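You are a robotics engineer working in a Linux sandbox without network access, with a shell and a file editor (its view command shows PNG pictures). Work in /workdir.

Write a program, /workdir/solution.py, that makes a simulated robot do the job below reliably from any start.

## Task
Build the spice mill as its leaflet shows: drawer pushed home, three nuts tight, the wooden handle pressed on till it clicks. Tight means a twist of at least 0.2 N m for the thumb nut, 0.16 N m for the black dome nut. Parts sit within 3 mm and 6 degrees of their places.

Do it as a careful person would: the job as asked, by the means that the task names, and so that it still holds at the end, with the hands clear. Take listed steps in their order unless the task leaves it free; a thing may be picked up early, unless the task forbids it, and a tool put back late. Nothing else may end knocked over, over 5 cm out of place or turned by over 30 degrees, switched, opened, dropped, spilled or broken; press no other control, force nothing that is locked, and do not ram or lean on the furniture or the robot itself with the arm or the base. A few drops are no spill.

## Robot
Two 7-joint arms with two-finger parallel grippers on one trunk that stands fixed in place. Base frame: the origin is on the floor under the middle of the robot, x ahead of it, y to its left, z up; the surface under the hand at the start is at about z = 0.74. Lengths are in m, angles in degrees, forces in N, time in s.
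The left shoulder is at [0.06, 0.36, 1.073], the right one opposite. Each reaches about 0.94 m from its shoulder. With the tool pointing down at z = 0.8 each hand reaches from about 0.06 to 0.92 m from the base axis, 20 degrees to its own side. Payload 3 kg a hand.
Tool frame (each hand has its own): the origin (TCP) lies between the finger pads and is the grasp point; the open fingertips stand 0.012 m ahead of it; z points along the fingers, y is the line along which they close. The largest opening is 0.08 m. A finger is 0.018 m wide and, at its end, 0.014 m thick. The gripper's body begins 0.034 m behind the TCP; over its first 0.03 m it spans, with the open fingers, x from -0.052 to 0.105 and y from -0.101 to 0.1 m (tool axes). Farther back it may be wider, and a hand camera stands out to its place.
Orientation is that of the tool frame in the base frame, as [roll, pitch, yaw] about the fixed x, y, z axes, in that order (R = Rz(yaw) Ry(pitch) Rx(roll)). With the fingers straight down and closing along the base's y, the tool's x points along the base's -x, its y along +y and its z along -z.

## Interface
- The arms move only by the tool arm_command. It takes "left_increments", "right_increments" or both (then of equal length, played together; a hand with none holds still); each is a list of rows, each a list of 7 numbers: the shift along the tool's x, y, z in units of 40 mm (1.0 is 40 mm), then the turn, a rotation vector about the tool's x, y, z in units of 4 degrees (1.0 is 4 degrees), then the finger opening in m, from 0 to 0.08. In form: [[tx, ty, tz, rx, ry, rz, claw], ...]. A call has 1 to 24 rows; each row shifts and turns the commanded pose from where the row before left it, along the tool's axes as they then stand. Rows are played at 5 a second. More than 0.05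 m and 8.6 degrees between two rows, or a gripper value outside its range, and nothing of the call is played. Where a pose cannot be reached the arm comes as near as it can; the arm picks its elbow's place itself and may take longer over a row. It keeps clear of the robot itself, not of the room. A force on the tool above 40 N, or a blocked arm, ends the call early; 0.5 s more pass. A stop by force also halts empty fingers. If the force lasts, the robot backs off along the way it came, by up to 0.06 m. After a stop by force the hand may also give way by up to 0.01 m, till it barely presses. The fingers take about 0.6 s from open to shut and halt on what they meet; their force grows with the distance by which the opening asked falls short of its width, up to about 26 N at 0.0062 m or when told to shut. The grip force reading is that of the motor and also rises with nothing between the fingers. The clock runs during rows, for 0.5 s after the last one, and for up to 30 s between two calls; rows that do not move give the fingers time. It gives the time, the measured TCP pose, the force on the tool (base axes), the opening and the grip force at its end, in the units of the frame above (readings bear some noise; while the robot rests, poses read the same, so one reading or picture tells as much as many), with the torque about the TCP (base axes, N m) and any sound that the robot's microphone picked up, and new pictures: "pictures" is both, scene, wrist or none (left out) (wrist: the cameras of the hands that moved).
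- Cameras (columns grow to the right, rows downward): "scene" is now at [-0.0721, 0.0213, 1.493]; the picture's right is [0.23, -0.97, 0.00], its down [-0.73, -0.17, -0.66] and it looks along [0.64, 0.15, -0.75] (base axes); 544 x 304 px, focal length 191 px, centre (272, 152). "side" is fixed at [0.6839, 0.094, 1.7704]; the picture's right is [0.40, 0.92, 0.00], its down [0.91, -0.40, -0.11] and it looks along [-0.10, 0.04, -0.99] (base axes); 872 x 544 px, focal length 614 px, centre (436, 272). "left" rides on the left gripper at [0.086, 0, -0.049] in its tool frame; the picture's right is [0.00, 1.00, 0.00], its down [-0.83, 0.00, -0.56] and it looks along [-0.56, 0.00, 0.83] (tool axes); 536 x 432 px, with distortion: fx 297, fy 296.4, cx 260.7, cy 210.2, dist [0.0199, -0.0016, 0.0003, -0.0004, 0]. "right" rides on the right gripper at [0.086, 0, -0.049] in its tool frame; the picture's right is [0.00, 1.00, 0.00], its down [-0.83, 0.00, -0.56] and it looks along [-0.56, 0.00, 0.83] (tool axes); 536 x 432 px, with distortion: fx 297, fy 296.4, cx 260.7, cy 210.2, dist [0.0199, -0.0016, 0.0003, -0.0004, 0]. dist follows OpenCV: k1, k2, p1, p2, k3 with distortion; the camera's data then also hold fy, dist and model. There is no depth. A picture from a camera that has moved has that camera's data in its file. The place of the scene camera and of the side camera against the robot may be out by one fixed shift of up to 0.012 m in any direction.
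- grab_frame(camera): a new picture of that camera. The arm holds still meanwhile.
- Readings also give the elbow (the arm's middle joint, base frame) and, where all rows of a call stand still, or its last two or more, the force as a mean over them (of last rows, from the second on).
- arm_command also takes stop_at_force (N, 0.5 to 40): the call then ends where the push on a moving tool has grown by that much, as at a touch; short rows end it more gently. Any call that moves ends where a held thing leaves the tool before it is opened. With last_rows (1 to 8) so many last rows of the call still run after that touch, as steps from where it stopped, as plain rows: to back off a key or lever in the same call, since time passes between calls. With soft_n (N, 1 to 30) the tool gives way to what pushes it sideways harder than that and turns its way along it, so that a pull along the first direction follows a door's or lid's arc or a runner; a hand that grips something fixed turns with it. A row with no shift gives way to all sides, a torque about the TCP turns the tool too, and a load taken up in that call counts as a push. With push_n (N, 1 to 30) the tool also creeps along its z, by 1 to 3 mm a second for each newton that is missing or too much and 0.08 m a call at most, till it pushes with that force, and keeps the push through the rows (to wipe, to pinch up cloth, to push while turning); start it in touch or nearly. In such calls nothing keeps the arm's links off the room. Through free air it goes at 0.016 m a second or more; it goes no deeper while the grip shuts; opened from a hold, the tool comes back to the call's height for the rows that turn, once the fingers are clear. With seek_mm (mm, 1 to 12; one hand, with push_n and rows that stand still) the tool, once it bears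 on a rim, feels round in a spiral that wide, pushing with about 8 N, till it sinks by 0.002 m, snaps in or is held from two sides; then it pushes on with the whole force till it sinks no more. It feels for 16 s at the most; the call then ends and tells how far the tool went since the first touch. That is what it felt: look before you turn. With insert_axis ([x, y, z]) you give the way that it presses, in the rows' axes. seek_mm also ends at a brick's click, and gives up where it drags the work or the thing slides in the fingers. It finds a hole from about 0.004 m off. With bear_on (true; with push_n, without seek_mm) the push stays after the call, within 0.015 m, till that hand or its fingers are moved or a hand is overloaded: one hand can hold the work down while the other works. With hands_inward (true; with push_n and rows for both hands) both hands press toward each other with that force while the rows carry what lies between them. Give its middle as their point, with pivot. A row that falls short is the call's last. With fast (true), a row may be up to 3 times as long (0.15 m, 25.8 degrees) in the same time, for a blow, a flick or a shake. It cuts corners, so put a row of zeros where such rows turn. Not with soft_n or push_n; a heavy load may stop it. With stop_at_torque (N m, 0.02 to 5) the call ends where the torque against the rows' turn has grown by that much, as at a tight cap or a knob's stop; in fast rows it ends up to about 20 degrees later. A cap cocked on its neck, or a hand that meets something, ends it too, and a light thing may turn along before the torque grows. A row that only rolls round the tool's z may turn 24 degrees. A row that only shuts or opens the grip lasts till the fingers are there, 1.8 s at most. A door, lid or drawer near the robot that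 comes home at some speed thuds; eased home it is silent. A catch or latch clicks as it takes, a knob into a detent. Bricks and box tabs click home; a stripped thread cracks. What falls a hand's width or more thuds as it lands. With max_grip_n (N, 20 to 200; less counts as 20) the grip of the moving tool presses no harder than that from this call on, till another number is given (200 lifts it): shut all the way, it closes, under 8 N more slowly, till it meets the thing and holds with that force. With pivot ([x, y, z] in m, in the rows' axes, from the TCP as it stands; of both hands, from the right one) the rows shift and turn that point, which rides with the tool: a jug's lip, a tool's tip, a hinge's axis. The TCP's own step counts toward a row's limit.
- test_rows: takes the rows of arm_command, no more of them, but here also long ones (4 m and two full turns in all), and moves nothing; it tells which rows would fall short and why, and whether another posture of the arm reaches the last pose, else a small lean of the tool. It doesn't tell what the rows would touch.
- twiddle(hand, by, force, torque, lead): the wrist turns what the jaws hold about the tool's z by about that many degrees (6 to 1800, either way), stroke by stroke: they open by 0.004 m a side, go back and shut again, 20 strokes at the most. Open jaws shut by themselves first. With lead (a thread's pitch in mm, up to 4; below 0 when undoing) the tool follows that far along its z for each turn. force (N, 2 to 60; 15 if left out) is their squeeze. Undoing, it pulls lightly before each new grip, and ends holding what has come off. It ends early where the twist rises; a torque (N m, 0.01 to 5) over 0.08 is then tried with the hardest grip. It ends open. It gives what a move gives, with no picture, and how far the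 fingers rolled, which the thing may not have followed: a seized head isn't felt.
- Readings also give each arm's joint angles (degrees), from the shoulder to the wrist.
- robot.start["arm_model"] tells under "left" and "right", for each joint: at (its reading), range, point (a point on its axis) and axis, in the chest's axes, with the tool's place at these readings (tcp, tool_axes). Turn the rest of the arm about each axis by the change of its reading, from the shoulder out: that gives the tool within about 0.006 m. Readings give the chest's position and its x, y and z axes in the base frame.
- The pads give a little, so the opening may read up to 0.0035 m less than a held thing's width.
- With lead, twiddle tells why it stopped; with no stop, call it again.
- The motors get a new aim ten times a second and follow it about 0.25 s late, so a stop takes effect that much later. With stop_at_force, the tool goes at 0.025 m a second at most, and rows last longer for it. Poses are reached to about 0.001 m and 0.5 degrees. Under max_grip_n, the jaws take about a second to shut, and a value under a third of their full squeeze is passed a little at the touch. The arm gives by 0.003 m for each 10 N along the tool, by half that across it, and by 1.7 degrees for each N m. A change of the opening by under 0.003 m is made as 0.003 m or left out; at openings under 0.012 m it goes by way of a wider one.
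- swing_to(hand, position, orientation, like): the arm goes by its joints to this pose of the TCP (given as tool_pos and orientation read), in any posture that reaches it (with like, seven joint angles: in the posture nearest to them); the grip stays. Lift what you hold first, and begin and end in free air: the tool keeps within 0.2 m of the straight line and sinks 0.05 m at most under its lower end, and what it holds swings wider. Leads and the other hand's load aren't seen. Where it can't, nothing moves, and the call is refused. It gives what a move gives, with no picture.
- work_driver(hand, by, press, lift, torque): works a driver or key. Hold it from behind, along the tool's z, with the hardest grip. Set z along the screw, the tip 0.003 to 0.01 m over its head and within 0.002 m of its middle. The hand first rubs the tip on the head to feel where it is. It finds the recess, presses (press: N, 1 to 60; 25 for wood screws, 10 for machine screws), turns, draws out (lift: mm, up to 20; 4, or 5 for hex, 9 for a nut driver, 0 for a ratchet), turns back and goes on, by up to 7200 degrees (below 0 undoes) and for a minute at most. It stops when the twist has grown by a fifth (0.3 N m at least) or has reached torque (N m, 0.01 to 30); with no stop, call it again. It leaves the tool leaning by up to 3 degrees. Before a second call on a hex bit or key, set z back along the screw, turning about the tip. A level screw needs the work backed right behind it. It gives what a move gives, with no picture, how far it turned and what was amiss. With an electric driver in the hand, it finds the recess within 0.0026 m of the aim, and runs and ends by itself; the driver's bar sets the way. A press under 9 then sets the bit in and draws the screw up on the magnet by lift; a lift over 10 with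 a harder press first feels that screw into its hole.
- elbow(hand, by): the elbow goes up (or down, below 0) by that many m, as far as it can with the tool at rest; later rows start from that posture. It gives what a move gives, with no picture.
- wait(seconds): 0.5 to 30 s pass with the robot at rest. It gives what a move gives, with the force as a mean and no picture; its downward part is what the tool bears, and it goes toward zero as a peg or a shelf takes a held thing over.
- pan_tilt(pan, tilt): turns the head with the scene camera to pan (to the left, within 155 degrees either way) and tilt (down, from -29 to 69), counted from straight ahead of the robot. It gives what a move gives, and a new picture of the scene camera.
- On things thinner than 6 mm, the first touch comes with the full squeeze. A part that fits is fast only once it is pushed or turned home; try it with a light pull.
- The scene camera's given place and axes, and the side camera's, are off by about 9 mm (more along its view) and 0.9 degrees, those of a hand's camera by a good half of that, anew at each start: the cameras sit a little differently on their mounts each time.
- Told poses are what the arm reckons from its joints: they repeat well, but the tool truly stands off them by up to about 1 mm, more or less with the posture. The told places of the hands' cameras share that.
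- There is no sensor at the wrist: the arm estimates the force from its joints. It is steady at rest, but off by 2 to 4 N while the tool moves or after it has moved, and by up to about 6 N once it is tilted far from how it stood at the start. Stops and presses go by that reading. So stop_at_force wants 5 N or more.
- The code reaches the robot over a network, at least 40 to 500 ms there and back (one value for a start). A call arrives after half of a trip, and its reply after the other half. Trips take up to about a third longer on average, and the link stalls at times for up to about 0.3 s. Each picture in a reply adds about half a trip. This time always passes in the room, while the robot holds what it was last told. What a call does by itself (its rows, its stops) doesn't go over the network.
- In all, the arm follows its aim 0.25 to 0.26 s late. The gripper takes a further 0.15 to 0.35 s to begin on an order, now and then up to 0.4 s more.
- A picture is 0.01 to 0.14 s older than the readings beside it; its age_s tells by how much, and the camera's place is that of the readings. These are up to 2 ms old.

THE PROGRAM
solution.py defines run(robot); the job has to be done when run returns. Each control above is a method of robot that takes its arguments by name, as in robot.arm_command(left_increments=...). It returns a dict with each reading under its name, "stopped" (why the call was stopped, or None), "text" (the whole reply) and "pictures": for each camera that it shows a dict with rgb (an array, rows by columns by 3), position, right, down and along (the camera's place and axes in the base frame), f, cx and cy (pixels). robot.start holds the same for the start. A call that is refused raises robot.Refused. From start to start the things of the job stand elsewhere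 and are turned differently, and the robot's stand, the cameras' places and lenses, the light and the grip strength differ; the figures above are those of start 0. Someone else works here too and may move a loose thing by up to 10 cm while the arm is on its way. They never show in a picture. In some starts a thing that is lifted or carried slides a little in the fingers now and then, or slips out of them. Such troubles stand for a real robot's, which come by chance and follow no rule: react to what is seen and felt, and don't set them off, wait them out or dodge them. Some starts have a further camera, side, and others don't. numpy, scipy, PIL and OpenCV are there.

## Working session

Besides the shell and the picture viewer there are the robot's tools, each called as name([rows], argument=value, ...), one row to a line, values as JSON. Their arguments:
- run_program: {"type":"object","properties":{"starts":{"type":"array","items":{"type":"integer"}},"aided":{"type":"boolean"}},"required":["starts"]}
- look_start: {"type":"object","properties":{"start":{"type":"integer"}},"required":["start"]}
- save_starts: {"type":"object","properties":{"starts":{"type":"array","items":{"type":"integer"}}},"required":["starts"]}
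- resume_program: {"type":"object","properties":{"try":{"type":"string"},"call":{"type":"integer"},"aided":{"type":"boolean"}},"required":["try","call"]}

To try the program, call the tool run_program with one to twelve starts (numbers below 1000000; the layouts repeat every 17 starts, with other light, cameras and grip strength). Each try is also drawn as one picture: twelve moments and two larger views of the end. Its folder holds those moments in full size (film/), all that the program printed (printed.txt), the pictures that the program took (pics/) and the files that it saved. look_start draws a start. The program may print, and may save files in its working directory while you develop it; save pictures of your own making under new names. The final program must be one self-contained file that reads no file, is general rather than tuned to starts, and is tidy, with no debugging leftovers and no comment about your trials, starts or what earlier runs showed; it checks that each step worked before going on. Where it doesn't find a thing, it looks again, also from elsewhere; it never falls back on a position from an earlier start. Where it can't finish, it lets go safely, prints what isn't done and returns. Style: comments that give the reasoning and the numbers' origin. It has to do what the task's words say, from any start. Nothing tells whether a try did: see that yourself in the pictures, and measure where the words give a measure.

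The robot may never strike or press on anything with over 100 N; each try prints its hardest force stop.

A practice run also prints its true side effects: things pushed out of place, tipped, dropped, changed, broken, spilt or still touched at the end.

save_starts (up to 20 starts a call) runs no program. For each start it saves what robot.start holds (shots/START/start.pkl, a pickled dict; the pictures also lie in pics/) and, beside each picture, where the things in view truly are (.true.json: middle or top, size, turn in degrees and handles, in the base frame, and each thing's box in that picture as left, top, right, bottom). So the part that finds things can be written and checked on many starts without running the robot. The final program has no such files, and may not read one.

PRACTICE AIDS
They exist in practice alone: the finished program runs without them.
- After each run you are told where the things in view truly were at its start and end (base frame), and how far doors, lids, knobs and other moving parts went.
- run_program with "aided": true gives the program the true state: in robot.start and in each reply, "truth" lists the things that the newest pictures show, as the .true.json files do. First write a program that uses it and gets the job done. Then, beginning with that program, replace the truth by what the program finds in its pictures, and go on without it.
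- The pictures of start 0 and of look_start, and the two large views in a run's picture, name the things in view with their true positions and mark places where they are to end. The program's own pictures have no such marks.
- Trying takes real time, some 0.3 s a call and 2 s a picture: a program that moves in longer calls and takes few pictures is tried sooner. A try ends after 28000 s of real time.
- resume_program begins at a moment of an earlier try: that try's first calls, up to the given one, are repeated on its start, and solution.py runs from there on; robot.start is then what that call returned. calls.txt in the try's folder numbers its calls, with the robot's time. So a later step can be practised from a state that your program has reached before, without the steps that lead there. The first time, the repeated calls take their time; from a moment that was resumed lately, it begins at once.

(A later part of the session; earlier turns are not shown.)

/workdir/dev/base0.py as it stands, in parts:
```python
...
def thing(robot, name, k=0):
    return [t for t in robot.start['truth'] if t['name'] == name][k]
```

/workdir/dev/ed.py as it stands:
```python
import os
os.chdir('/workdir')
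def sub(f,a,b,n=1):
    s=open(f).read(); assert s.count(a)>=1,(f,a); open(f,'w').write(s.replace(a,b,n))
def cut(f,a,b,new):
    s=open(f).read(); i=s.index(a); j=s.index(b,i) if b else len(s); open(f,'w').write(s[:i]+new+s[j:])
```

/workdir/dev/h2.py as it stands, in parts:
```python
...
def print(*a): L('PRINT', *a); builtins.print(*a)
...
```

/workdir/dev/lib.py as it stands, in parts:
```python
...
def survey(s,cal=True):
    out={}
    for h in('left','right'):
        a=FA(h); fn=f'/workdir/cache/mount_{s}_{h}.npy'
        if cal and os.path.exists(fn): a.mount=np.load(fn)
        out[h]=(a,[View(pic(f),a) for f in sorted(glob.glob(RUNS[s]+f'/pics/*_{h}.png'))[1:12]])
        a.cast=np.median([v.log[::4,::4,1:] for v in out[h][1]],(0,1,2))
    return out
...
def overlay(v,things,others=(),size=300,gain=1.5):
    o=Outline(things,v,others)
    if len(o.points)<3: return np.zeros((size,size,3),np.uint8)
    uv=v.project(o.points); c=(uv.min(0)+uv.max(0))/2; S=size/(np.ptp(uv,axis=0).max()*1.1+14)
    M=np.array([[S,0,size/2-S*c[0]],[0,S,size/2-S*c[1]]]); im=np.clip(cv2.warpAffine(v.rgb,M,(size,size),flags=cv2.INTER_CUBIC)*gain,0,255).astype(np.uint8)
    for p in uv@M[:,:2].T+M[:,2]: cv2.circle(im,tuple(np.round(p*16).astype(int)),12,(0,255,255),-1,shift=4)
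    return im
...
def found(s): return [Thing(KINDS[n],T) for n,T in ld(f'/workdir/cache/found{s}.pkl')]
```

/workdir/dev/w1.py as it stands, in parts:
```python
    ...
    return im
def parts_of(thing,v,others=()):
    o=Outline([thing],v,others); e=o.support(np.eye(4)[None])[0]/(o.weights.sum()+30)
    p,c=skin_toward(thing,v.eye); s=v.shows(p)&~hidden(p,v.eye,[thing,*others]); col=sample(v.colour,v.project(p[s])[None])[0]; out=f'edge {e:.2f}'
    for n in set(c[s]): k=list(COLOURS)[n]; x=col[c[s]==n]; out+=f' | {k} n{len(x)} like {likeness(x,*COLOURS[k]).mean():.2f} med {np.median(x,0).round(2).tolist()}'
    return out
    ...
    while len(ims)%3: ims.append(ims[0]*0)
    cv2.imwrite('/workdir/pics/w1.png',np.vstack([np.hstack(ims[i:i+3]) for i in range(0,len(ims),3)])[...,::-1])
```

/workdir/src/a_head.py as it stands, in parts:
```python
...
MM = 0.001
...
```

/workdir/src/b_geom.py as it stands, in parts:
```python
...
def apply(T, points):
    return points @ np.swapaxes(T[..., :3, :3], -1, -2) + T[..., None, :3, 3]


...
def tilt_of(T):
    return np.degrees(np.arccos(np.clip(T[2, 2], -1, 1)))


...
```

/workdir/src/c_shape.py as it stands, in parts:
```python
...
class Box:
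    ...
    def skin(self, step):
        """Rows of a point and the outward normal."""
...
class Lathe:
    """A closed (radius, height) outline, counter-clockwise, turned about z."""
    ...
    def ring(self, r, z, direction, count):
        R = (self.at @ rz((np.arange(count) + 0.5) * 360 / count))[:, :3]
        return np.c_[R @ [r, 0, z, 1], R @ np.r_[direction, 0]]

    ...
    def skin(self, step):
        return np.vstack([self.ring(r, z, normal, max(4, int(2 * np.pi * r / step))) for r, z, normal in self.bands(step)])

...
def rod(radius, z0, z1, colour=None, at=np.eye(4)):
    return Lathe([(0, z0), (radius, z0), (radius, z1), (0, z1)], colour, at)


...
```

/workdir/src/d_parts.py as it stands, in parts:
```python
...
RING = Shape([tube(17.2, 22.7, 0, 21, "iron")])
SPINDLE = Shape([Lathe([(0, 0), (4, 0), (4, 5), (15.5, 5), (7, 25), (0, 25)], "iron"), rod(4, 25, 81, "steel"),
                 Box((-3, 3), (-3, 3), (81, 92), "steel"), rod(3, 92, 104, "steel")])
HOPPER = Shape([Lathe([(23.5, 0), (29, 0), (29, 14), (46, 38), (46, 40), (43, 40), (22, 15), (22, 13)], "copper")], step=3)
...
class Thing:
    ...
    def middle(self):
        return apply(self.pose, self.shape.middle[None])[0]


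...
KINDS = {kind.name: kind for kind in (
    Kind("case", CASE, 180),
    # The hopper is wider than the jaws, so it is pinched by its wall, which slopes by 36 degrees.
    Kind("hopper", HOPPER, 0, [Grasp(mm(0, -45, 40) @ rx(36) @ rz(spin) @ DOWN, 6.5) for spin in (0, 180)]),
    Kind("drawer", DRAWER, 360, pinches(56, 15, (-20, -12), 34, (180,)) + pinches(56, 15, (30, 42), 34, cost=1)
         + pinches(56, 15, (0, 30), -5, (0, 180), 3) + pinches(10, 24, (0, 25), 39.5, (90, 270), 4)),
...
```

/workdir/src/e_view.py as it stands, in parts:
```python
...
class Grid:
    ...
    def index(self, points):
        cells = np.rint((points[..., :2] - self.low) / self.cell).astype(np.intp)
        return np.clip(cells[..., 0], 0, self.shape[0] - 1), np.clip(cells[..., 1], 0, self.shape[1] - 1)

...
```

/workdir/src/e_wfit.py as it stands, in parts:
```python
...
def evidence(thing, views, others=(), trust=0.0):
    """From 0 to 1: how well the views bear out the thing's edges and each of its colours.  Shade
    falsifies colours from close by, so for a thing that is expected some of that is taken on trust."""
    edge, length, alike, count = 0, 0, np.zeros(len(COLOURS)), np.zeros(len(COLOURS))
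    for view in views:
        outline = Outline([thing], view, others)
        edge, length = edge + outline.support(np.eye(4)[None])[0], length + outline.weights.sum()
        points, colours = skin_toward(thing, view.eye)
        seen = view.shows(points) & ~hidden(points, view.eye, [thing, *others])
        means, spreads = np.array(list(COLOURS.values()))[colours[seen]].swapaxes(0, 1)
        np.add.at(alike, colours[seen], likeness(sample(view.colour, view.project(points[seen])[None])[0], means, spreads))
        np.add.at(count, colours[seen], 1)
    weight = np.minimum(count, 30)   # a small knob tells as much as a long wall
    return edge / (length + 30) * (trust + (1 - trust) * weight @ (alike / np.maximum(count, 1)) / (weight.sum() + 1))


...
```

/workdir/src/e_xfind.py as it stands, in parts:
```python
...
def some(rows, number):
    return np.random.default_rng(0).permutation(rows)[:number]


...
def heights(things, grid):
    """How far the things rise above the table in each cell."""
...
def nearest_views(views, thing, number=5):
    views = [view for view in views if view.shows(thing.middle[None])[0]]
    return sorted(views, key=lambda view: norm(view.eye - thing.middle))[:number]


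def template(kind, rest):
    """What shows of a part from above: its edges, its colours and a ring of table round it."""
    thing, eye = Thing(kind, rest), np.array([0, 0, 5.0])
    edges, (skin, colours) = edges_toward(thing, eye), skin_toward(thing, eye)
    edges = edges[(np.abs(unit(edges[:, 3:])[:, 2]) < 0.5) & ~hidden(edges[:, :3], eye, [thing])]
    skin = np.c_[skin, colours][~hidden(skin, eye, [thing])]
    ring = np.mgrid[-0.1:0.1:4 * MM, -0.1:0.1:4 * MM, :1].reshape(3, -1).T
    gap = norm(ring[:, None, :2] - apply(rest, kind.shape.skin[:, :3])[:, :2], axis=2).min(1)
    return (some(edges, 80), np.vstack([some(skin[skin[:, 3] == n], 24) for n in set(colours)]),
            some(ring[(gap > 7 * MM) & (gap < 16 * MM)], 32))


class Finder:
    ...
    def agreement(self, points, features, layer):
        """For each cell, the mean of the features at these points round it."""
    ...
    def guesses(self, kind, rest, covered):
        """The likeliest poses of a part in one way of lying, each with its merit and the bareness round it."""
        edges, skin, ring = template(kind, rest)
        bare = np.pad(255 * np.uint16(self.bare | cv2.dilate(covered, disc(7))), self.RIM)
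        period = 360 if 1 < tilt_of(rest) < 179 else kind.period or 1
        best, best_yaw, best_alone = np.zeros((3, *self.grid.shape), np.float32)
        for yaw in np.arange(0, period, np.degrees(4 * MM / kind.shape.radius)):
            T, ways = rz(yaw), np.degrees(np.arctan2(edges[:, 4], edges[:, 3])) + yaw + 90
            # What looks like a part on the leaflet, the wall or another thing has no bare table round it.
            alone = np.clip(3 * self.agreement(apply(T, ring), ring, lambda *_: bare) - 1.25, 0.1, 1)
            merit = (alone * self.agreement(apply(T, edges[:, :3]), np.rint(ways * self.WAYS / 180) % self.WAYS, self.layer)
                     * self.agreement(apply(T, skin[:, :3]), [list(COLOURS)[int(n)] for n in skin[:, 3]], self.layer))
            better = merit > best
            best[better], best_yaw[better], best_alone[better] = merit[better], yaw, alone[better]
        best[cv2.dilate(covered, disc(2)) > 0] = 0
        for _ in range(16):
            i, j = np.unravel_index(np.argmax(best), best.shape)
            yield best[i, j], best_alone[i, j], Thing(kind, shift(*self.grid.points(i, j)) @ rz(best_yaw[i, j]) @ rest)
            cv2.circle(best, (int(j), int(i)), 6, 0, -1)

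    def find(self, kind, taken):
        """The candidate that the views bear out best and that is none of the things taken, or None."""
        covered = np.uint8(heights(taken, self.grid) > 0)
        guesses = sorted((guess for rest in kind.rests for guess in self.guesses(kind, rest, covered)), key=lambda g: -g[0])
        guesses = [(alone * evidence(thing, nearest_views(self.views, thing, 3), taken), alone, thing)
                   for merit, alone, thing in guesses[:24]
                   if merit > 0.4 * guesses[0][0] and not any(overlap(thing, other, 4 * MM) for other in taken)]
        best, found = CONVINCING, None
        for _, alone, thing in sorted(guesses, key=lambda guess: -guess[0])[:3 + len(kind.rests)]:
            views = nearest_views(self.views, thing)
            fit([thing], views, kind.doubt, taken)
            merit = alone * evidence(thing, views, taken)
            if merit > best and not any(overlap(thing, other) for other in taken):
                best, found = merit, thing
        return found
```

```bash
cd /workdir/dev && cat lib.py v7.py; cat sim.py; cat simall.sh; cat ../cache/runs.txt | head -20
```

```text
import glob,json,time,sys,os,pickle
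from u import ld,montage,truth,start,offset
for f in sorted(glob.glob('/workdir/src/*.py')):
    if os.path.basename(f)[0] in globals().get('ONLY','abcdefgh'): exec(compile(open(f).read(),f,'exec'))
RUNS={int(r.split('start')[1]):r for r in sorted(glob.glob('/workdir/runs/02[013]_*'))+open('/workdir/cache/runs.txt').read().split()}
class FA:
    def __init__(s,side): s.side=side; s.mount=np.eye(4); s.opening=.08; s.wood=np.zeros(3)
def pic(f):
    p=json.load(open(f[:-4]+'.json')); p['rgb']=cv2.imread(f)[...,::-1].copy(); return p
def survey(s,cal=True):
    out={}
    for h in('left','right'):
        a=FA(h); fn=f'/workdir/cache/mount_{s}_{h}.npy'
        if cal and os.path.exists(fn): a.mount=np.load(fn)
        out[h]=(a,[View(pic(f),a) for f in sorted(glob.glob(RUNS[s]+f'/pics/*_{h}.png'))[1:12]])
        a.cast=np.median([v.log[::4,::4,1:] for v in out[h][1]],(0,1,2))
    return out
VERB=False
class Th:
    def __init__(s,name,shape,pose): s.name,s.shape,s.pose=name,shape,pose
SH={'mill case':CASE,'mill drawer':DRAWER,'grinding ring':RING,'mill spindle':SPINDLE,'copper hopper':HOPPER,'bridge bar':BAR,'nylon washer':WASHER,'steel collar':COLLAR,'red crank':CRANK,'thumb nut':NUT,'black dome nut':DOME,'wooden crank handle':HANDLE,'mill parts rest':REST,'spindle holder':HOLDER}
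def truths(s):
    out=[]
    for t in truth(s):
        if t['name'] in SH:
            sh=SH[t['name']]; out.append(Th(t['name'],sh,shift(*t['centre'])@rz(t['yaw'])@shift(*-sh.middle))); out[-1].t=t
    return out
def overlay(v,things,others=(),size=300,gain=1.5):
    o=Outline(things,v,others)
    if len(o.points)<3: return np.zeros((size,size,3),np.uint8)
    uv=v.project(o.points); c=(uv.min(0)+uv.max(0))/2; S=size/(np.ptp(uv,axis=0).max()*1.1+14)
    M=np.array([[S,0,size/2-S*c[0]],[0,S,size/2-S*c[1]]]); im=np.clip(cv2.warpAffine(v.rgb,M,(size,size),flags=cv2.INTER_CUBIC)*gain,0,255).astype(np.uint8)
    for p in uv@M[:,:2].T+M[:,2]: cv2.circle(im,tuple(np.round(p*16).astype(int)),12,(0,255,255),-1,shift=4)
    return im
def nearest(V,t,n=4):
    c=apply(t.pose,t.shape.middle[None]); return sorted([v for v in V if v.shows(c)[0]],key=lambda v:norm(v.eye-c[0]))[:n]
NM={'case':'mill case','drawer':'mill drawer','ring':'grinding ring','spindle':'mill spindle','hopper':'copper hopper','bar':'bridge bar','washer':'nylon washer','collar':'steel collar','crank':'red crank','nut':'thumb nut','dome':'black dome nut','handle':'wooden crank handle','rest':'mill parts rest','holder':'spindle holder'}
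def off(s,t):
    d=[norm(np.array(x['centre'])-t.middle)*1e3 for x in truth(s) if x['name']==NM[t.name]]; return min(d) if d else -1
def found(s): return [Thing(KINDS[n],T) for n,T in ld(f'/workdir/cache/found{s}.pkl')]
exec(open('lib.py').read())
for s in [int(a) for a in sys.argv[1:]] or sorted(RUNS):
    S=survey(s); out=''
    for h,(a,vs) in S.items():
        old=a.mount; a.mount=np.eye(4); calibrate(a,vs); d=inv(old)@a.mount; out+=f' {h} {norm(d[:3,3])*1e3:.1f}mm {angle_of(d):.2f}'
        np.save(f'/workdir/cache/mount_{s}_{h}.npy',a.mount)
    V=[v for a,vs in S.values() for v in vs]; t0=time.time(); F=Finder(V,(.22,-.35),(1.,.7)); taken=[]
    for k in KINDS.values():
        for n in range(k.count):
            t=F.find(k,taken)
            if t: taken.append(t); out+=f' {k.name[:3]} {off(s,t):.1f}'
            else: out+=f' {k.name} NONE'
    print(s,round(time.time()-t0),out); pickle.dump([(t.name,t.pose) for t in taken],open(f'/workdir/cache/found{s}.pkl','wb'))
# kinematics-only dry run of the Builder:  python sim.py [-v] starts...
ONLY='abcdefghij'
exec(open('lib.py').read())
VERB='-v' in sys.argv
class Fake:
    Refused=KeyError
    def __init__(s,k):
        s.start=start(k%17); s.R=dict(s.start); s.R['stopped']=None; s.K={h:Arm(s,h) for h in('left','right')}; s.T={h:s.K[h].tool for h in s.K}; s.hold={h:0 for h in s.K}; s.log=[]; s.swings=0; s.high=0
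    def put(s,h,T,q=None):
        K=s.K[h]; old=np.array(s.R[h+'_joint angles'])
        if q is None: q=K.follow(old,T)
        if not np.isfinite(q).all():
            if not s.log or s.log[-1]!='edge': s.log.append('edge')
            q=old
        s.T[h]=T; s.R=dict(s.R); s.R[h+'_joint angles']=list(q); s.R[h+'_tool_pos']=list(T[:3,3]); s.R[h+'_orientation']=list(Rotation.from_matrix(T[:3,:3]).as_euler('xyz',degrees=True)); s.R['stopped']=None; s.R['heard']=None
    def swing_to(s,hand,position,orientation,like):
        s.swings+=1; s.put(hand,pose(position,Rotation.from_euler('xyz',orientation,degrees=True).as_matrix()),np.array(like)); return s.R
    def arm_command(s,**k):
        h='left' if 'left_increments' in k else 'right'; T=s.T[h]
        for r in k[h+'_increments']:
            assert norm(r[:3])*.04<=.05 and norm(r[3:6])*4<=8.6,r
            T=T@twist(np.r_[np.array(r[:3])*.04,np.radians(r[3:6])*4]); s.put(h,T)
        c=r[6]; w=s.hold[h]
        s.R[h+'_gripper_width']=(min(c,-w) if w<0 else max(c,w))
        if 'push_n' in k: s.R['heard']='snap'
        if 'stop_at_torque' in k: s.R['stopped']='torque'
        return s.R
    def twiddle(s,hand,**k): s.put(hand,mm(z=-5.6)@s.T[hand]); s.R['stopped']='the twist rose'; return s.R
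def why(P,p,goals,back,wig):
    R=P.relief(p); out=f'top{int(R.clears(skin_toward(p, p.middle + [0, 0, 9])[0], 0, -4))}'
    n=np.zeros(6,int)
    for g in p.kind.grasps:
        for T in p.pose@p.kind.turns@g.pose:
            path=np.array([T,T@mm(z=-25),T@mm(z=-50),T@HOVER]); ti=R.clears(apply(path,finger_points(g.opening)).reshape(-1,3),2,.3); pa=R.clears(apply(path,PALM_POINTS).reshape(-1,3),4,2.5)
            n[0]+=1; n[1]+=ti; n[2]+=pa; n[3]+=ti and pa
            if ti and pa:
                n[4]+=any(len(a.postures(T)) and len(a.postures(T@HOVER)) for a in P.arms); n[5]+=any(bool(R.way(a,[T@HOVER,T],g.opening)) for a in P.arms)
    return f'{p.pose[:3,3].round(3)} {out} all/tips/palm/both/ik/way {n} seat {sum(bool(P.to_goal(R,a,goals,g,back,wig)) for g in p.kind.grasps for a in P.arms)}'
def fit(*a,**k): pass
Arm.look=lambda s: None
class Dry(Builder):
    def survey(s):
        if s.mill:
            if len([t for t in s.others() if t.name=='nut'])<2 and not any(c.middle[2]>TABLE+.014 for c in s.loose('crank')):
                s.things+=[Thing(KINDS['nut'],shift(*t['centre'][:2],TABLE)) for t in truth(S) if t['name']=='thumb nut' and all(norm(n.middle[:2]-t['centre'][:2])>.02 for n in NUTS)]
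            return
        T,s.table,s.scenery=LAYOUT; s.mill,s.things=T[:1],T[1:]
    def measure(s,*a,**k): return True
    def take(s,part,grasp,way):
        F.hold[way.arm.side]=0; g=Arm.grip
        def grip(a,o):
            if o==0: F.hold[a.side]=grasp.width-MM
            return g(a,o)
        Arm.grip=grip
        try: r=super().take(part,grasp,way)
        finally: Arm.grip=g
        if VERB or way.cost>5: F.log.append(f'{part.name}:{r.side[0]}{tilt_of(r.tool@DOWN):.0f}/{way.cost:.1f}')
        return r
    def fetch(s,step):
        try: return super().fetch(step)
        except Trouble:
            if s.loose(step.kind.name) and not s.failures: F.log.append(why(s,s.loose(step.kind.name)[0],*s.goals(step),step.wiggle))
            raise
    def let_go(s,arm): F.hold[arm.side]=0; Hands.let_go(arm)
    def set_down(s,arm,places): p=arm.load; super().set_down(arm,places); F.log.append(f'ASIDE {p.name} {p.pose[:2,3].round(2)}')
    def settle_case(s):
        F.hold={h:-.015 for h in F.hold}; T=s.case
        try: super().settle_case()
        finally: F.hold={h:0 for h in F.hold}
        if s.case is not T: F.log.append(f'case {T[:2,3].round(2)} {yaw_of(T):.0f} -> {s.case[:2,3].round(2)} {yaw_of(s.case):.0f}')
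    def aim_crank(s,step):
        F.log.append(f'az{s.crank_heading:.0f}'); F.hold={h:.0245 for h in F.hold}
        try: super().aim_crank(step)
        finally: F.hold={h:0 for h in F.hold}
_route=Relief.route
def route(s,arm,*a):
    r=_route(s,arm,*a)
    if len(r[1])>2: F.log.append(f'via{len(r[1])-2}')
    if arm.load: F.high=max(F.high,r[0][2,3],*(T[2,3] for q,T in r[1]))
    return r
Relief.route=route
def layout(s):
    T=found(s); f=f'/workdir/cache/flip{s}.pkl'
    if not os.path.exists(f): pickle.dump(openness(T[0],[v for a,vs in survey(s).values() for v in vs])<0,open(f,'wb'))
    if ld(f): T[0].pose=T[0].pose@rz(180)
    for t in T:
        if tilt_of(t.pose)<8 and t.middle[2]-t.shape.middle[2]<TABLE+.0025: t.pose=shift(*t.middle[:2],TABLE)@rz(yaw_of(t.pose))@shift(*-t.shape.middle[:2])
    return (T,*ld(f'/workdir/cache/top{s}.pkl'))
def dry(s,lay,tag=None):
    global F,S,LAYOUT,NUTS,B,print
    S=s; LAYOUT=lay; NUTS=[Thing(t.kind,t.pose) for t in lay[0] if t.name=='nut']; F=Fake(s); B=Dry(F); t0=time.time(); left=list(STEPS)
    import builtins; print=lambda t: F.log.append('!'+t.split('failed: ')[-1]) if not F.log or F.log[-1]!='!'+t.split('failed: ')[-1] else 0
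    if B.persist(B.settle_case):
        while left and B.persist(B.build,left[0]): left.pop(0)
    B.rest(); print=builtins.print
    print(tag or s,'OK' if not left else 'FAIL '+left[0].kind.name,f'{time.time()-t0:.0f}s h{F.high-TABLE:.2f}','; '.join(F.log),flush=True)
    return not left
ATTEMPTS=2
def from_run(run):
    d=glob.glob(f'/workdir/runs/{run}*')[0]; st=ld(d+'/state0.pkl')
    return int(d.split('start')[1])%17,([Thing(KINDS[n],T) for n,T in st['mill']+st['things']],st['table'],st['scenery'])
if __name__=='__main__':
    for a in sys.argv[1:]:
        if a[0]=='r': dry(*from_run(a[1:]),a)
        elif a!='-v': dry(int(a),layout(int(a)))
#!/bin/sh
cd /workdir/dev; export OMP_NUM_THREADS=1 OPENBLAS_NUM_THREADS=1; python sim.py 0 1 2 3 4 5 6 7 8 > /tmp/a.txt 2>&1 & python sim.py 9 10 11 12 13 14 15 16 > /tmp/b.txt 2>&1; wait; cat /tmp/a.txt /tmp/b.txt
/workdir/runs/024_start4
/workdir/runs/026_start0
/workdir/runs/026_start1
/workdir/runs/026_start10
/workdir/runs/026_start12
/workdir/runs/026_start13
/workdir/runs/026_start14
/workdir/runs/026_start3
/workdir/runs/026_start5
/workdir/runs/026_start6
/workdir/runs/026_start7
/workdir/runs/026_start8
/workdir/runs/026_start9
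/workdir/runs/027_start15
/workdir/runs/027_start16
```

```bash
cd /workdir/dev && cat > e1.py <<'EOF'
exec(open('/workdir/dev/ed.py').read())
sub('src/d_parts.py','''Lathe([(0, 0), (4, 0), (4, 5), (15.5, 5), (7, 25), (0, 25)], "iron"), rod(4, 25, 81, "steel"),
                 Box((-3, 3), (-3, 3), (81, 92), "steel"), rod(3, 92, 104, "steel")''','''Lathe([(0, 0), (4, 0), (4, 8), (15.6, 8), (8.2, 25), (0, 25)], "iron"), rod(4, 25, 82, "steel"),
                 Box((-3, 3), (-3, 3), (82, 91), "steel"), rod(3, 91, 103.5, "steel")''')
EOF
python e1.py; cat > v20.py <<'EOF'
# true merits, and the merit of the best false candidate if the part were hidden
exec(open('lib.py').read())
CONVINCING=.05
def merit(F,t,taken): return evidence(t,nearest_views(F.views,t),taken)
for s in [int(a) for a in sys.argv[1:]]:
    S=survey(s); V=[v for a,vs in S.values() for v in vs]; F=Finder(V,(.2,-.4),(1.,.7)); T=found(s); out=''
    for i,t in enumerate(T):
        if t.name in('case','rest','holder','hopper'): continue
        same=[x for x in T if x.kind is t.kind]
        if t is not same[-1]: continue
        before=[x for x in T if list(KINDS).index(x.name)<=list(KINDS).index(t.name)]
        f=F.find(t.kind,before); on=[x.name[:3] for x in T if f and x not in before and norm(x.middle-f.middle)<.03]
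        out+=f' {t.name[:3]} {100*merit(F,t,[x for x in T if x is not t]):.0f}'+(f'/{100*merit(F,f,before):.0f}{"".join(on)}' if f and merit(F,f,before)>.12 else '')
    print(s,out,flush=True)
EOF
export OMP_NUM_THREADS=1 OPENBLAS_NUM_THREADS=1; (python v20.py 0 1 2 3 4 5 6 7 8 > /tmp/a.txt 2>&1 &  python v20.py 9 10 11 12 13 14 15 16 > /tmp/b.txt 2>&1; wait); cat /tmp/a.txt /tmp/b.txt; grep -n "nutx1" ../runs/033_start15/log.txt
```

```text
0  dra 33 bar 63/14 cra 39/33 was 80/31 rin 66/64 nut 69 spi 34/17 dom 64/18 col 44/28 han 47/18
1  dra 44 bar 75/18 cra 46/27 was 71/27 rin 46/46 nut 56/15 spi 33/14 dom 58 col 58/27 han 35/15
2  dra 42 bar 68/16 cra 52/29 was 72/30 rin 53/53 nut 65/16 spi 31/15 dom 61 col 38/33 han 36/23
3  dra 43 bar 68/15 cra 42/29 was 71/29 rin 57/57 nut 54/15 spi 32/13 dom 71 col 66/34 han 47/21
4  dra 45 bar 70/14 cra 57/31 was 76/17 rin 54/54 nut 55 spi 39/18 dom 67 col 41/28 han 45/18
5  dra 56 bar 69/13 cra 47/31 was 77/31 rin 66/65 nut 65/15han spi 31 dom 63/19 col 46/30 han 49/19
6  dra 42 bar 67/15 cra 58/27 was 77/30 rin 50/50 nut 62/16 spi 34/16 dom 68 col 70/25 han 39/18
7  dra 40 bar 56/15 cra 48/28 was 69/17 rin 60/59 nut 64/17 spi 31/16 dom 58 col 38/26 han 49/21
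8  dra 50 bar 61/16 cra 55/28 was 78/29 rin 51/51 nut 64/15han spi 30/17 dom 60/13 col 61/17 han 35/17
9  dra 54 bar 70/13 cra 42/40 was 77/27 rin 51/53 nut 62 spi 30/17 dom 61 col 46/30 han 42/19
10  dra 38 bar 67/20 cra 44/27 was 80/19 rin 57/56 nut 65/16 spi 27/16 dom 52/20 col 44/37 han 38/20
11  dra 41 bar 68/16 cra 52/29 was 77/32 rin 60/59 nut 62/17han spi 37/17 dom 73 col 63/39 han 51/17
12  dra 54 bar 62/14 cra 46/27 was 78/22 rin 68/67 nut 65/14 spi 32/13 dom 66 col 66/29 han 40/16
13  dra 44 bar 55 cra 45/30 was 59/24 rin 54/54 nut 61/18 spi 34/13 dom 69 col 37/26 han 41/22
14  dra 41 bar 67/13 cra 49/25 was 78/22 rin 56/61 nut 66/16han spi 32/17 dom 59 col 54/29 han 42/16
15  dra 45 bar 63/14 cra 42/32 was 81/24 rin 65/63 nut 64/21han spi 30/16 dom 70 col 73/25 han 42/20
16  dra 30 bar 66/16 cra 54/27 was 75/20col rin 53/53 nut 76/13han spi 29 dom 69 col 66/34 han 45/15
66:   #222 measure nutx1 1v edge 0.75 col 0.66 ok err [0.3, -0.5, 0.5] tilt 0/0
76:   #247 measure nutx1 1v edge 0.62 col 0.78 ok err [0.9, 0.3, -0.3] tilt 0/0
79:   #249 measure nutx1 1v edge 0.67 col 0.73 ok err [0.5, 0.5, -0.3] tilt 0/0
85:   #259 measure nutx1 1v edge 0.69 col 0.73 ok err [1.5, -0.6, -2.3] tilt 0/0
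88:   #261 measure nutx1 1v edge 0.34 col 0.44 ok err [-27.2, 113.1, 0.5] tilt 0/0
114:   #378 measure nutx1 1v edge 0.41 col 0.57 ok err [-149.9, -8.8, 0.5] tilt 0/0
116:   #380 measure nutx1 1v edge 0.41 col 0.58 ok err [-149.7, -8.7, 0.5] tilt 0/0
142:   #494 measure nutx1 1v edge 0.34 col 0.55 ok err [-150.7, -9.9, 0.5] tilt 0/0
144:   #496 measure nutx1 1v edge 0.34 col 0.57 ok err [-150.1, -9.7, 0.5] tilt 0/0
169:   #612 measure nutx1 1v edge 0.31 col 0.56 ok err [-148.8, -6.8, 0.5] tilt 0/0
171:   #614 measure nutx1 1v edge 0.13 col 0.41 NO err [-148.8, -6.8, 0.5] tilt 0/0
```

```bash
cd /workdir/dev && cat > v20.py <<'EOF'
# true merits, and the merit of the best false candidate if the part were hidden
exec(open('lib.py').read())
import re
src=open('/workdir/src/e_xfind.py').read().replace("        return found","        self.best=best; return found").replace("best, found = CONVINCING, None","best, found = .05, None").replace("best, found = kind.least, None","best, found = .05, None")
exec(src)
for s in [int(a) for a in sys.argv[1:]]:
    S=survey(s); V=[v for a,vs in S.values() for v in vs]; F=Finder(V,(.2,-.4),(1.,.7)); T=found(s); out=''
    for i,t in enumerate(T):
        if t.name in('case','rest','holder','hopper','ring'): continue
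        same=[x for x in T if x.kind is t.kind]
        if t is not same[-1]: continue
        before=[x for x in T if list(KINDS).index(x.name)<=list(KINDS).index(t.name)]
        F.find(t.kind,[x for x in before if x is not t]); out+=f' {t.name[:3]} {100*F.best:.0f}'
        f=F.find(t.kind,before); on=[x.name[:3] for x in T if f and x not in before and norm(x.middle-f.middle)<.03]
        out+=(f'/{100*F.best:.0f}{"".join(on)}' if f and F.best>.14 else '')+(str(f.middle[:2].round(2)) if F.best>.2 else '')
    print(s,out,flush=True)
EOF
export OMP_NUM_THREADS=1 OPENBLAS_NUM_THREADS=1; (python v20.py 0 1 2 3 4 5 6 7 8 > /tmp/a.txt 2>&1 &  python v20.py 9 10 11 12 13 14 15 16 > /tmp/b.txt 2>&1; wait); cat /tmp/a.txt /tmp/b.txt
```

```text
0  dra 33 bar 63 cra 39/33[0.59 0.54] was 80/19 nut 70 spi 35/17 dom 64/18 col 44/20[ 0.77 -0.36] han 47/16
1  dra 44 bar 75/18 cra 46/27[0.59 0.54] was 71/22[ 0.84 -0.07] nut 56/15 spi 33 dom 58 col 58/22[ 0.77 -0.36] han 35/15
2  dra 42 bar 68/16 cra 52/29[0.66 0.63] was 72/22[ 0.87 -0.05] nut 65/16 spi 32/15 dom 61 col 37/33[ 0.73 -0.35] han 36/23[ 0.77 -0.27]
3  dra 43 bar 66/15 cra 42/29[0.62 0.64] was 71/21[0.85 0.03] nut 53/15 spi 33 dom 71 col 66/24[ 0.68 -0.26] han 47/21[ 0.5  -0.21]
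4  dra 45 bar 70/14 cra 56/31[0.6  0.54] was 76/17 nut 56 spi 39/15 dom 67 col 41/20[ 0.77 -0.36] han 45/18
5  dra 56 bar 69 cra 47/31[0.61 0.54] was 77/22[0.81 0.01] nut 64/15han spi 32 dom 63/19 col 46/24[ 0.77 -0.36] han 49/19
6  dra 42 bar 67/15 cra 58/29[0.61 0.54] was 77/27[ 0.84 -0.07] nut 62/16 spi 36/16 dom 68 col 70/18 han 39/18
7  dra 40 bar 56/15 cra 49/28[0.66 0.59] was 69/15 nut 64/17 spi 31/16 dom 58 col 37/18 han 49/21[ 0.82 -0.33]
8  dra 50 bar 61/16 cra 57/26[0.86 0.54] was 79/18 nut 63/15han spi 30/17 dom 60 col 61/17 han 35/17
9  dra 54 bar 70 cra 42/40[ 0.77 -0.18] was 77/17 nut 62 spi 30/14 dom 61 col 46/22[ 0.68 -0.36] han 42/19
10  dra 38 bar 67/20[0.63 0.08] cra 44/27[0.59 0.64] was 80/17 nut 65/16 spi 29 dom 52/20[0.71 0.34] col 45/37[ 0.68 -0.26] han 38/20
11  dra 41 bar 68/16 cra 49/29[0.61 0.63] was 77/20[0.83 0.01] nut 63/17han spi 37/17 dom 73 col 63/32[ 0.68 -0.25] han 51/17
12  dra 54 bar 62 cra 44/27[0.61 0.54] was 78/15 nut 65 spi 33 dom 66 col 66/26[ 0.73 -0.36] han 40/16
13  dra 44 bar 55 cra 40/30[0.77 0.1 ] was 59/15 nut 60/18 spi 36 dom 69 col 37/21[ 0.82 -0.31] han 41/22[ 0.55 -0.28]
14  dra 41 bar 67 cra 49/25[0.52 0.54] was 77/14 nut 66/16han spi 34/17 dom 61 col 54/21[ 0.77 -0.36] han 42/16
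15  dra 45 bar 63/14 cra 42/32[0.8  0.02] was 81/19 nut 63/21han[0.76 0.17] spi 31/16 dom 70 col 72/21[ 0.77 -0.36] han 42/20
16  dra 30 bar 66/16 cra 55/28[0.58 0.54] was 75/20col[0.5  0.15] nut 76 spi 28 dom 69 col 65/18 han 45/15
```

```bash
cd /workdir/dev && cat > v21.py <<'EOF'
# pictures of true and false candidates
exec(open('lib.py').read())
exec(open('w1.py').read().split("def parts_of")[1].split("if __name__")[0].join(["def parts_of",""]))
rows=[]
for s,name in [(0,'crank'),(9,'crank'),(13,'crank'),(2,'collar'),(10,'collar'),(2,'handle')]:
    S=survey(s); V=[v for a,vs in S.values() for v in vs]; F=Finder(V,(.2,-.4),(1.,.7)); T=found(s)
    t=[x for x in T if x.name==name][0]; before=[x for x in T if list(KINDS).index(x.name)<=list(KINDS).index(name)]
    f=F.find(t.kind,before); row=[]
    for x in t,f:
        vs=nearest_views(V,x); print(s,name,len(vs),x.middle.round(2),[f'{norm(v.eye-x.middle):.2f}:{evidence(x,[v]):.2f}' for v in vs],parts_of(x,vs[0]).replace('999999','').replace('000000','')[:60])
        row+=[overlay(v,[x],size=200) for v in (vs*3)[:3]]
    rows.append(np.hstack(row))
cv2.imwrite('/workdir/pics/w1.png',np.vstack(rows)[...,::-1])
EOF
python v21.py
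```

```text
0 crank 5 [ 0.78 -0.14  0.76] ['0.38:0.40', '0.38:0.37', '0.39:0.44', '0.41:0.36', '0.44:0.44'] edge 0.52 | steel n8 like 0.52 med [-0.07029802322, -0.02932
0 crank 5 [0.59 0.54 0.77] ['0.41:0.18', '0.42:0.20', '0.42:0.18', '0.44:0.18', '0.49:0.11'] edge 0.59 | steel n8 like 0.75 med [-0.18715255737, -0.0, 0.
9 crank 5 [ 0.77 -0.18  0.76] ['0.38:0.43', '0.39:0.43', '0.39:0.48', '0.40:0.47', '0.42:0.38'] edge 0.57 | steel n12 like 0.58 med [-0.36000001430511475, -
9 crank 5 [ 0.77 -0.18  0.76] ['0.38:0.41', '0.39:0.40', '0.39:0.47', '0.40:0.45', '0.42:0.35'] edge 0.56 | steel n12 like 0.50 med [-0.3128474426, -0.03910
13 crank 5 [0.77 0.09 0.75] ['0.37:0.57', '0.38:0.53', '0.41:0.51', '0.41:0.59', '0.45:0.29'] edge 0.62 | steel n4 like 0.79 med [0.12523162842, -0.039105
13 crank 5 [0.77 0.1  0.76] ['0.36:0.30', '0.36:0.38', '0.40:0.50', '0.40:0.35', '0.44:0.08'] edge 0.38 | steel n4 like 0.74 med [0.03910593033, -0.039105
2 collar 5 [0.74 0.49 0.75] ['0.42:0.30', '0.44:0.35', '0.45:0.29', '0.46:0.28', '0.50:0.27'] edge 0.37 | steel n31 like 0.83 med [-0.3752316284, -0.01955
2 collar 5 [ 0.73 -0.35  0.75] ['0.37:0.33', '0.37:0.38', '0.40:0.24', '0.41:0.17', '0.42:0.24'] edge 0.40 | steel n26 like 0.86 med [0.009776482582, -0.1173
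10 collar 5 [0.68 0.46 0.75] ['0.38:0.38', '0.40:0.44', '0.40:0.35', '0.41:0.29', '0.45:0.32'] edge 0.45 | steel n27 like 0.87 med [-0.27000001072883606, -
10 collar 5 [ 0.68 -0.26  0.75] ['0.36:0.43', '0.37:0.34', '0.38:0.30', '0.39:0.28', '0.40:0.22'] edge 0.51 | steel n26 like 0.87 med [0.029329447746, -0.1094
2 handle 5 [0.65 0.24 0.75] ['0.37:0.37', '0.38:0.33', '0.39:0.35', '0.42:0.28', '0.45:0.31'] edge 0.64 | wood n42 like 0.60 med [0.019552965164, 0.101490
2 handle 5 [ 0.77 -0.27  0.75] ['0.37:0.25', '0.37:0.23', '0.40:0.20', '0.41:0.21', '0.41:0.16'] edge 0.32 | wood n63 like 0.80 med [-0.07029802322, 0.078211
```

View /workdir/pics/w1.png

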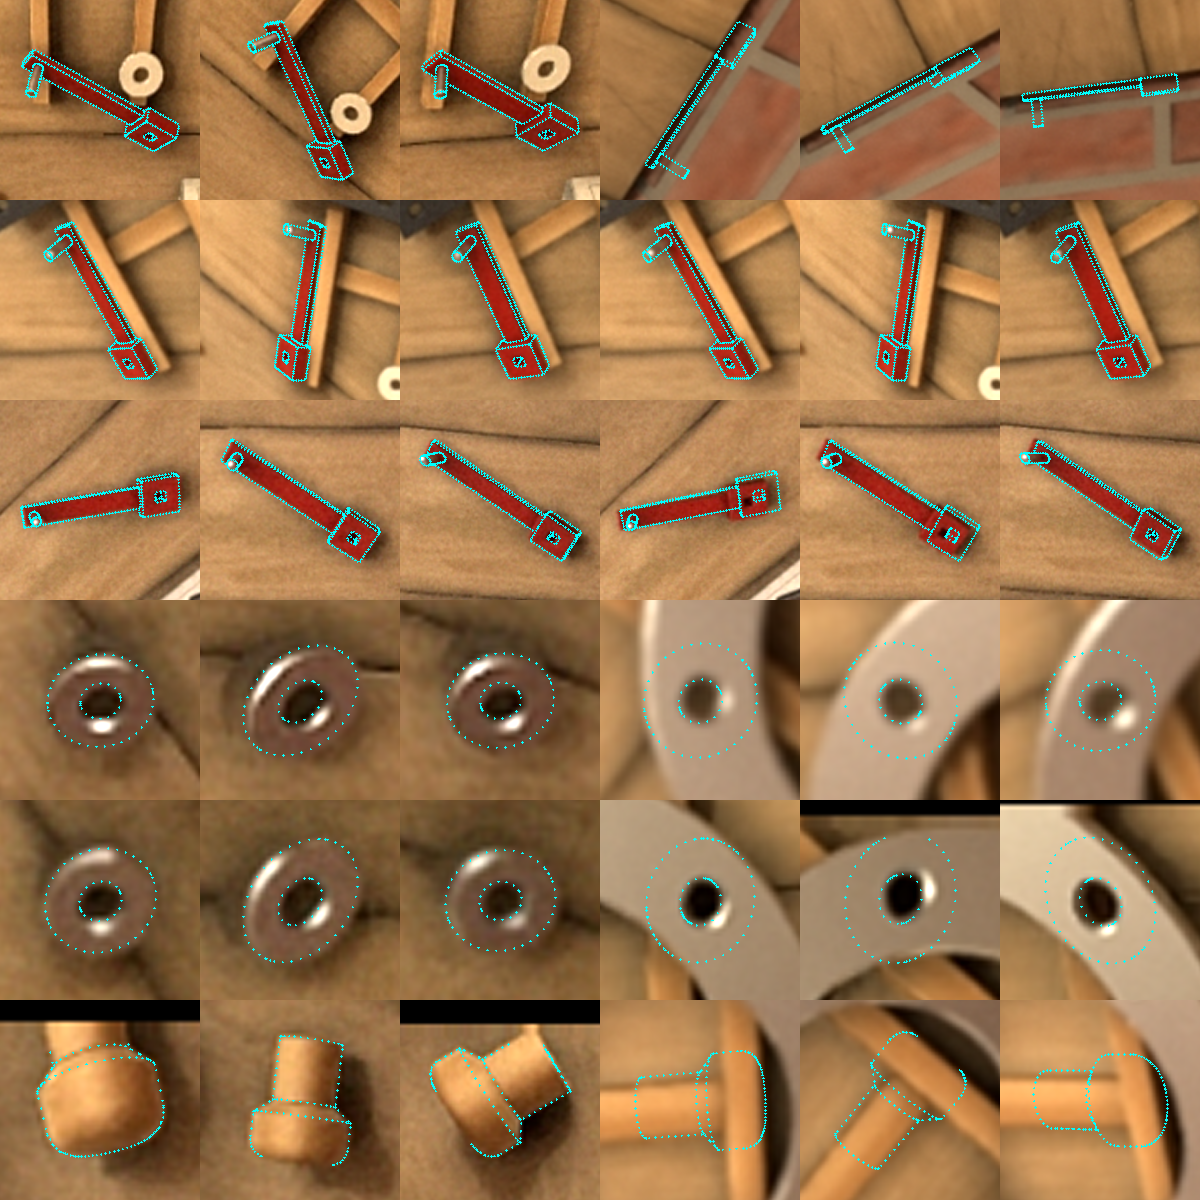

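```bash
cd /workdir/dev && cat > e1.py <<'EOF'
exec(open('/workdir/dev/ed.py').read())
sub('src/e_xfind.py','''    """What shows of a part from above: its edges, its colours and a ring of table round it."""''','''    """What shows of a part from above: its edges, its colours, a ring of table round it, and a narrow halo at half its height."""''')
sub('src/e_xfind.py','''    ring = np.mgrid[-0.1:0.1:4 * MM, -0.1:0.1:4 * MM, :1].reshape(3, -1).T
    gap = norm(ring[:, None, :2] - apply(rest, kind.shape.skin[:, :3])[:, :2], axis=2).min(1)
    return (some(edges, 80), np.vstack([some(skin[skin[:, 3] == n], 24) for n in set(colours)]),
            some(ring[(gap > 7 * MM) & (gap < 16 * MM)], 32))''','''    ring = np.mgrid[-0.1:0.1:4 * MM, -0.1:0.1:4 * MM, :1].reshape(3, -1).T
    gap = norm(ring[:, None, :2] - apply(rest, kind.shape.skin[:, :3])[:, :2], axis=2).min(1)
    return (some(edges, 80), np.vstack([some(skin[skin[:, 3] == n], 24) for n in set(colours)]),
            some(ring[(gap > 7 * MM) & (gap < 16 * MM)], 32), some(ring[(gap > 5 * MM) & (gap < 9 * MM)], 32) + [0, 0, thing.middle[2]])''')
sub('src/e_xfind.py','''        edges, skin, ring = template(kind, rest)''','''        edges, skin, ring, halo = template(kind, rest)''')
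sub('src/e_xfind.py','''            merit = (alone *''','''            alone *= (1 - self.agreement(apply(T, halo), [kind.shape.matt[0].colour] * len(halo), self.layer)) ** 2
            merit = (alone *''')
EOF
cp ../src/e_xfind.py /tmp/e_xfind_old.py; python e1.py
sed -i 's/out+=(f.\/{100\*F.best:.0f}/f=f if f and norm(f.middle-t.middle)>.02 else None; &/' v20.py; sed -i 's/if F.best>.2 else/if f and F.best>.2 else/; s/F.best>.14/F.best>.12/' v20.py
export OMP_NUM_THREADS=1 OPENBLAS_NUM_THREADS=1; (python v20.py 0 1 2 3 4 5 6 7 8 > /tmp/a.txt 2>&1 &  python v20.py 9 10 11 12 13 14 15 16 > /tmp/b.txt 2>&1; wait); cat /tmp/a.txt /tmp/b.txt
```

```text
0  dra 21 bar 50 cra 35/29[0.59 0.54] was 80 nut 63 spi 24 dom 58 col 29 han 36
1  dra 28 bar 62/13 cra 39/23[0.59 0.54] was 70 nut 50 spi 21 dom 51 col 35 han 24
2  dra 30 bar 55 cra 39/24[0.66 0.63] was 72 nut 55 spi 22 dom 47 col 21 han 28/13
3  dra 30 bar 54 cra 35/23[0.6  0.64] was 70 nut 47 spi 23 dom 68 col 41 han 36/13
4  dra 30 bar 60 cra 41/28[0.6  0.54] was 75 nut 51 spi 27 dom 63 col 32 han 31
5  dra 42 bar 53 cra 36/27[0.61 0.54] was 77 nut 60 spi 22 dom 61 col 24 han 45
6  dra 23 bar 58 cra 48/25[0.61 0.54] was 75 nut 55 spi 24 dom 62 col 44 han 29
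7  dra 25 bar 43 cra 39/25[0.68 0.59] was 69 nut 57 spi 21 dom 55 col 21 han 42/14
8  dra 34 bar 50/13 cra 43/28[0.6  0.54] was 78 nut 55 spi 23 dom 57 col 41 han 27
9  dra 37 bar 57 cra 38/26[0.6  0.54] was 76 nut 55 spi 14 dom 58 col 32 han 32
10  dra 26 bar 56/15 cra 38/23[0.59 0.64] was 79 nut 58 spi 20 dom 46 col 28 han 22/13
11  dra 24 bar 56/12 cra 40/24[0.61 0.63] was 77 nut 54/14han spi 26 dom 69 col 50 han 43
12  dra 41 bar 50 cra 34/25[0.66 0.54] was 76 nut 55 spi 22 dom 64 col 37 han 31
13  dra 29 bar 45 cra 28/22[0.66 0.59] was 58 nut 54 spi 23 dom 66 col 23 han 31/14
14  dra 29 bar 53 cra 41/25[0.6  0.54] was 77 nut 59/12han spi 20 dom 60 col 38 han 29
15  dra 30 bar 52 cra 35/23[0.6  0.54] was 80/15col nut 54/16han spi 22 dom 66 col 48 han 29
16  dra 18 bar 53 cra 47/25[0.6  0.54] was 74/20col[0.5  0.15] nut 66 spi 20 dom 60 col 53 han 37
```

```bash
cd /workdir/dev && cat > e1.py <<'EOF'
exec(open('/workdir/dev/ed.py').read())
sub('src/e_xfind.py','''            alone *= (1 - self.agreement(apply(T, halo), [kind.shape.matt[0].colour] * len(halo), self.layer)) ** 2
''','''            alone *= np.clip(1.5 - 2.3 * self.agreement(apply(T, halo), [kind.shape.matt[0].colour] * len(halo), self.layer), 0.1, 1)
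''')
EOF
python e1.py; cat > v22.py <<'EOF'
exec(open('lib.py').read())
exec(open('w1.py').read().split("def parts_of")[1].split("if __name__")[0].join(["def parts_of",""]).replace('.tolist()',''))
s=0; S=survey(s); V=[v for a,vs in S.values() for v in vs]; F=Finder(V,(.2,-.4),(1.,.7)); T=found(s)
k=KINDS['crank']; before=T[:5]
cov=np.uint8(heights(before,F.grid)>0)
G=sorted((g for r in k.rests for g in F.guesses(k,r,cov)),key=lambda g:-g[0])
for m,a,t in G[:5]: print(round(m,3),round(a,2),t.middle.round(2),round(tilt_of(t.pose)))
f=F.find(k,before); print(f.middle,tilt_of(f.pose))
for v in nearest_views(V,f): print(parts_of(f,v))
cv2.imwrite('/workdir/pics/w1.png',cv2.resize(np.uint8(F.bare)[::-1,::-1]*255,None,fx=1.5,fy=1.5))
EOF
python v22.py
```

```text
0.153 0.93 [ 0.78 -0.14  0.76] 38
0.133 1.0 [ 0.77 -0.16  0.76] 38
0.13 0.91 [0.83 0.54 0.76] 39
0.12 1.0 [ 0.79 -0.14  0.76] 11
0.118 1.0 [0.59 0.54 0.76] 39
[0.58919128 0.53885831 0.76516087] 52.1874743698387
edge 0.59 | steel n8 like 0.75 med [-0.18 -0.    0.19] | red n32 like 0.19 med [-1.32  0.09  0.09]
edge 0.67 | steel n8 like 0.84 med [-0.21 -0.02  0.21] | red n32 like 0.17 med [-1.29  0.09  0.07]
edge 0.62 | steel n8 like 0.79 med [-0.21 -0.01  0.2 ] | red n32 like 0.17 med [-1.18  0.08  0.05]
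edge 0.59 | steel n8 like 0.88 med [-0.2  -0.05  0.2 ] | red n32 like 0.16 med [-1.37  0.09  0.07]
edge 0.69 | red n20 like 0.16 med [-1.39  0.09  0.1 ]
```

View /workdir/pics/w1.png

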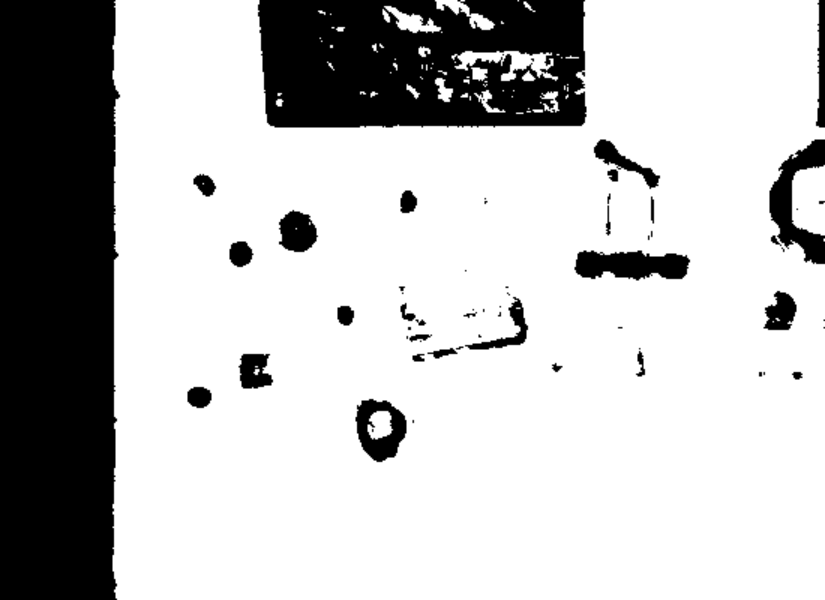

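```bash
cd /workdir/dev && sed -i 's/weight = np.minimum(count, 30) /weight = np.minimum(count, 20 * len(views)) /' ../src/e_wfit.py && export OMP_NUM_THREADS=1 OPENBLAS_NUM_THREADS=1; (python v20.py 0 1 2 3 4 5 6 7 8 > /tmp/a.txt 2>&1 &  python v20.py 9 10 11 12 13 14 15 16 > /tmp/b.txt 2>&1; wait); cat /tmp/a.txt /tmp/b.txt
```

```text
0  dra 30 bar 65/14 cra 42 was 81/14 nut 71 spi 35 dom 66/18 col 45 han 48/18
1  dra 43 bar 77/18 cra 53/19 was 73/16 nut 58/15 spi 33 dom 60 col 58 han 36/18
2  dra 41 bar 69/16 cra 58/22[0.59 0.63] was 74/16 nut 67/17 spi 32 dom 62 col 36/16 han 37/22[ 0.77 -0.27]
3  dra 43 bar 68/15 cra 47/23[0.6  0.64] was 72/15 nut 54/15han spi 33/15 dom 72 col 67 han 48/20[ 0.72 -0.33]
4  dra 47 bar 72/14 cra 59 was 77/15 nut 57 spi 39 dom 68/20 col 42 han 47/17
5  dra 55 bar 71/14 cra 55 was 79/17 nut 66/15han spi 33 dom 65/16 col 41 han 50/19
6  dra 36 bar 68/15 cra 60/21[0.56 0.54] was 78/18 nut 64/15 spi 36/15 dom 70 col 71 han 40/18
7  dra 39 bar 57/13 cra 55/22[0.66 0.59] was 71/15 nut 65/15han spi 32 dom 59 col 35 han 50/22[ 0.82 -0.33]
8  dra 50 bar 62/17 cra 61 was 80/17 nut 65/15han spi 31/14 dom 61/13 col 63/13 han 36/18
9  dra 52 bar 71/13 cra 45 was 79/12 nut 64 spi 24 dom 62/12 col 47 han 43/19
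10  dra 35 bar 69/21[0.63 0.08] cra 47/22[0.59 0.64] was 82/17 nut 66/17 spi 30 dom 53/19 col 46 han 38/20[ 0.72 -0.32]
11  dra 40 bar 69/16 cra 57/23[0.61 0.63] was 79/16 nut 64/18han spi 38/13 dom 75 col 65 han 52/18
12  dra 53 bar 63/14 cra 48/20 was 79/15 nut 67/13 spi 34 dom 68 col 63/13 han 40/16
13  dra 43/13 bar 56 cra 47 was 61/12 nut 62/15 spi 36 dom 70 col 38 han 42/22[ 0.77 -0.33]
14  dra 40 bar 69/13 cra 54/20 was 79 nut 67/16han spi 33/13 dom 62 col 55 han 43/16
15  dra 45 bar 65/15 cra 50 was 83/16col nut 64/21han[0.76 0.17] spi 31/13 dom 71 col 74 han 43/20
16  dra 29 bar 67/16 cra 60/19 was 77/21col[0.5  0.15] nut 78/13han spi 30 dom 71/13 col 67 han 46/16
```

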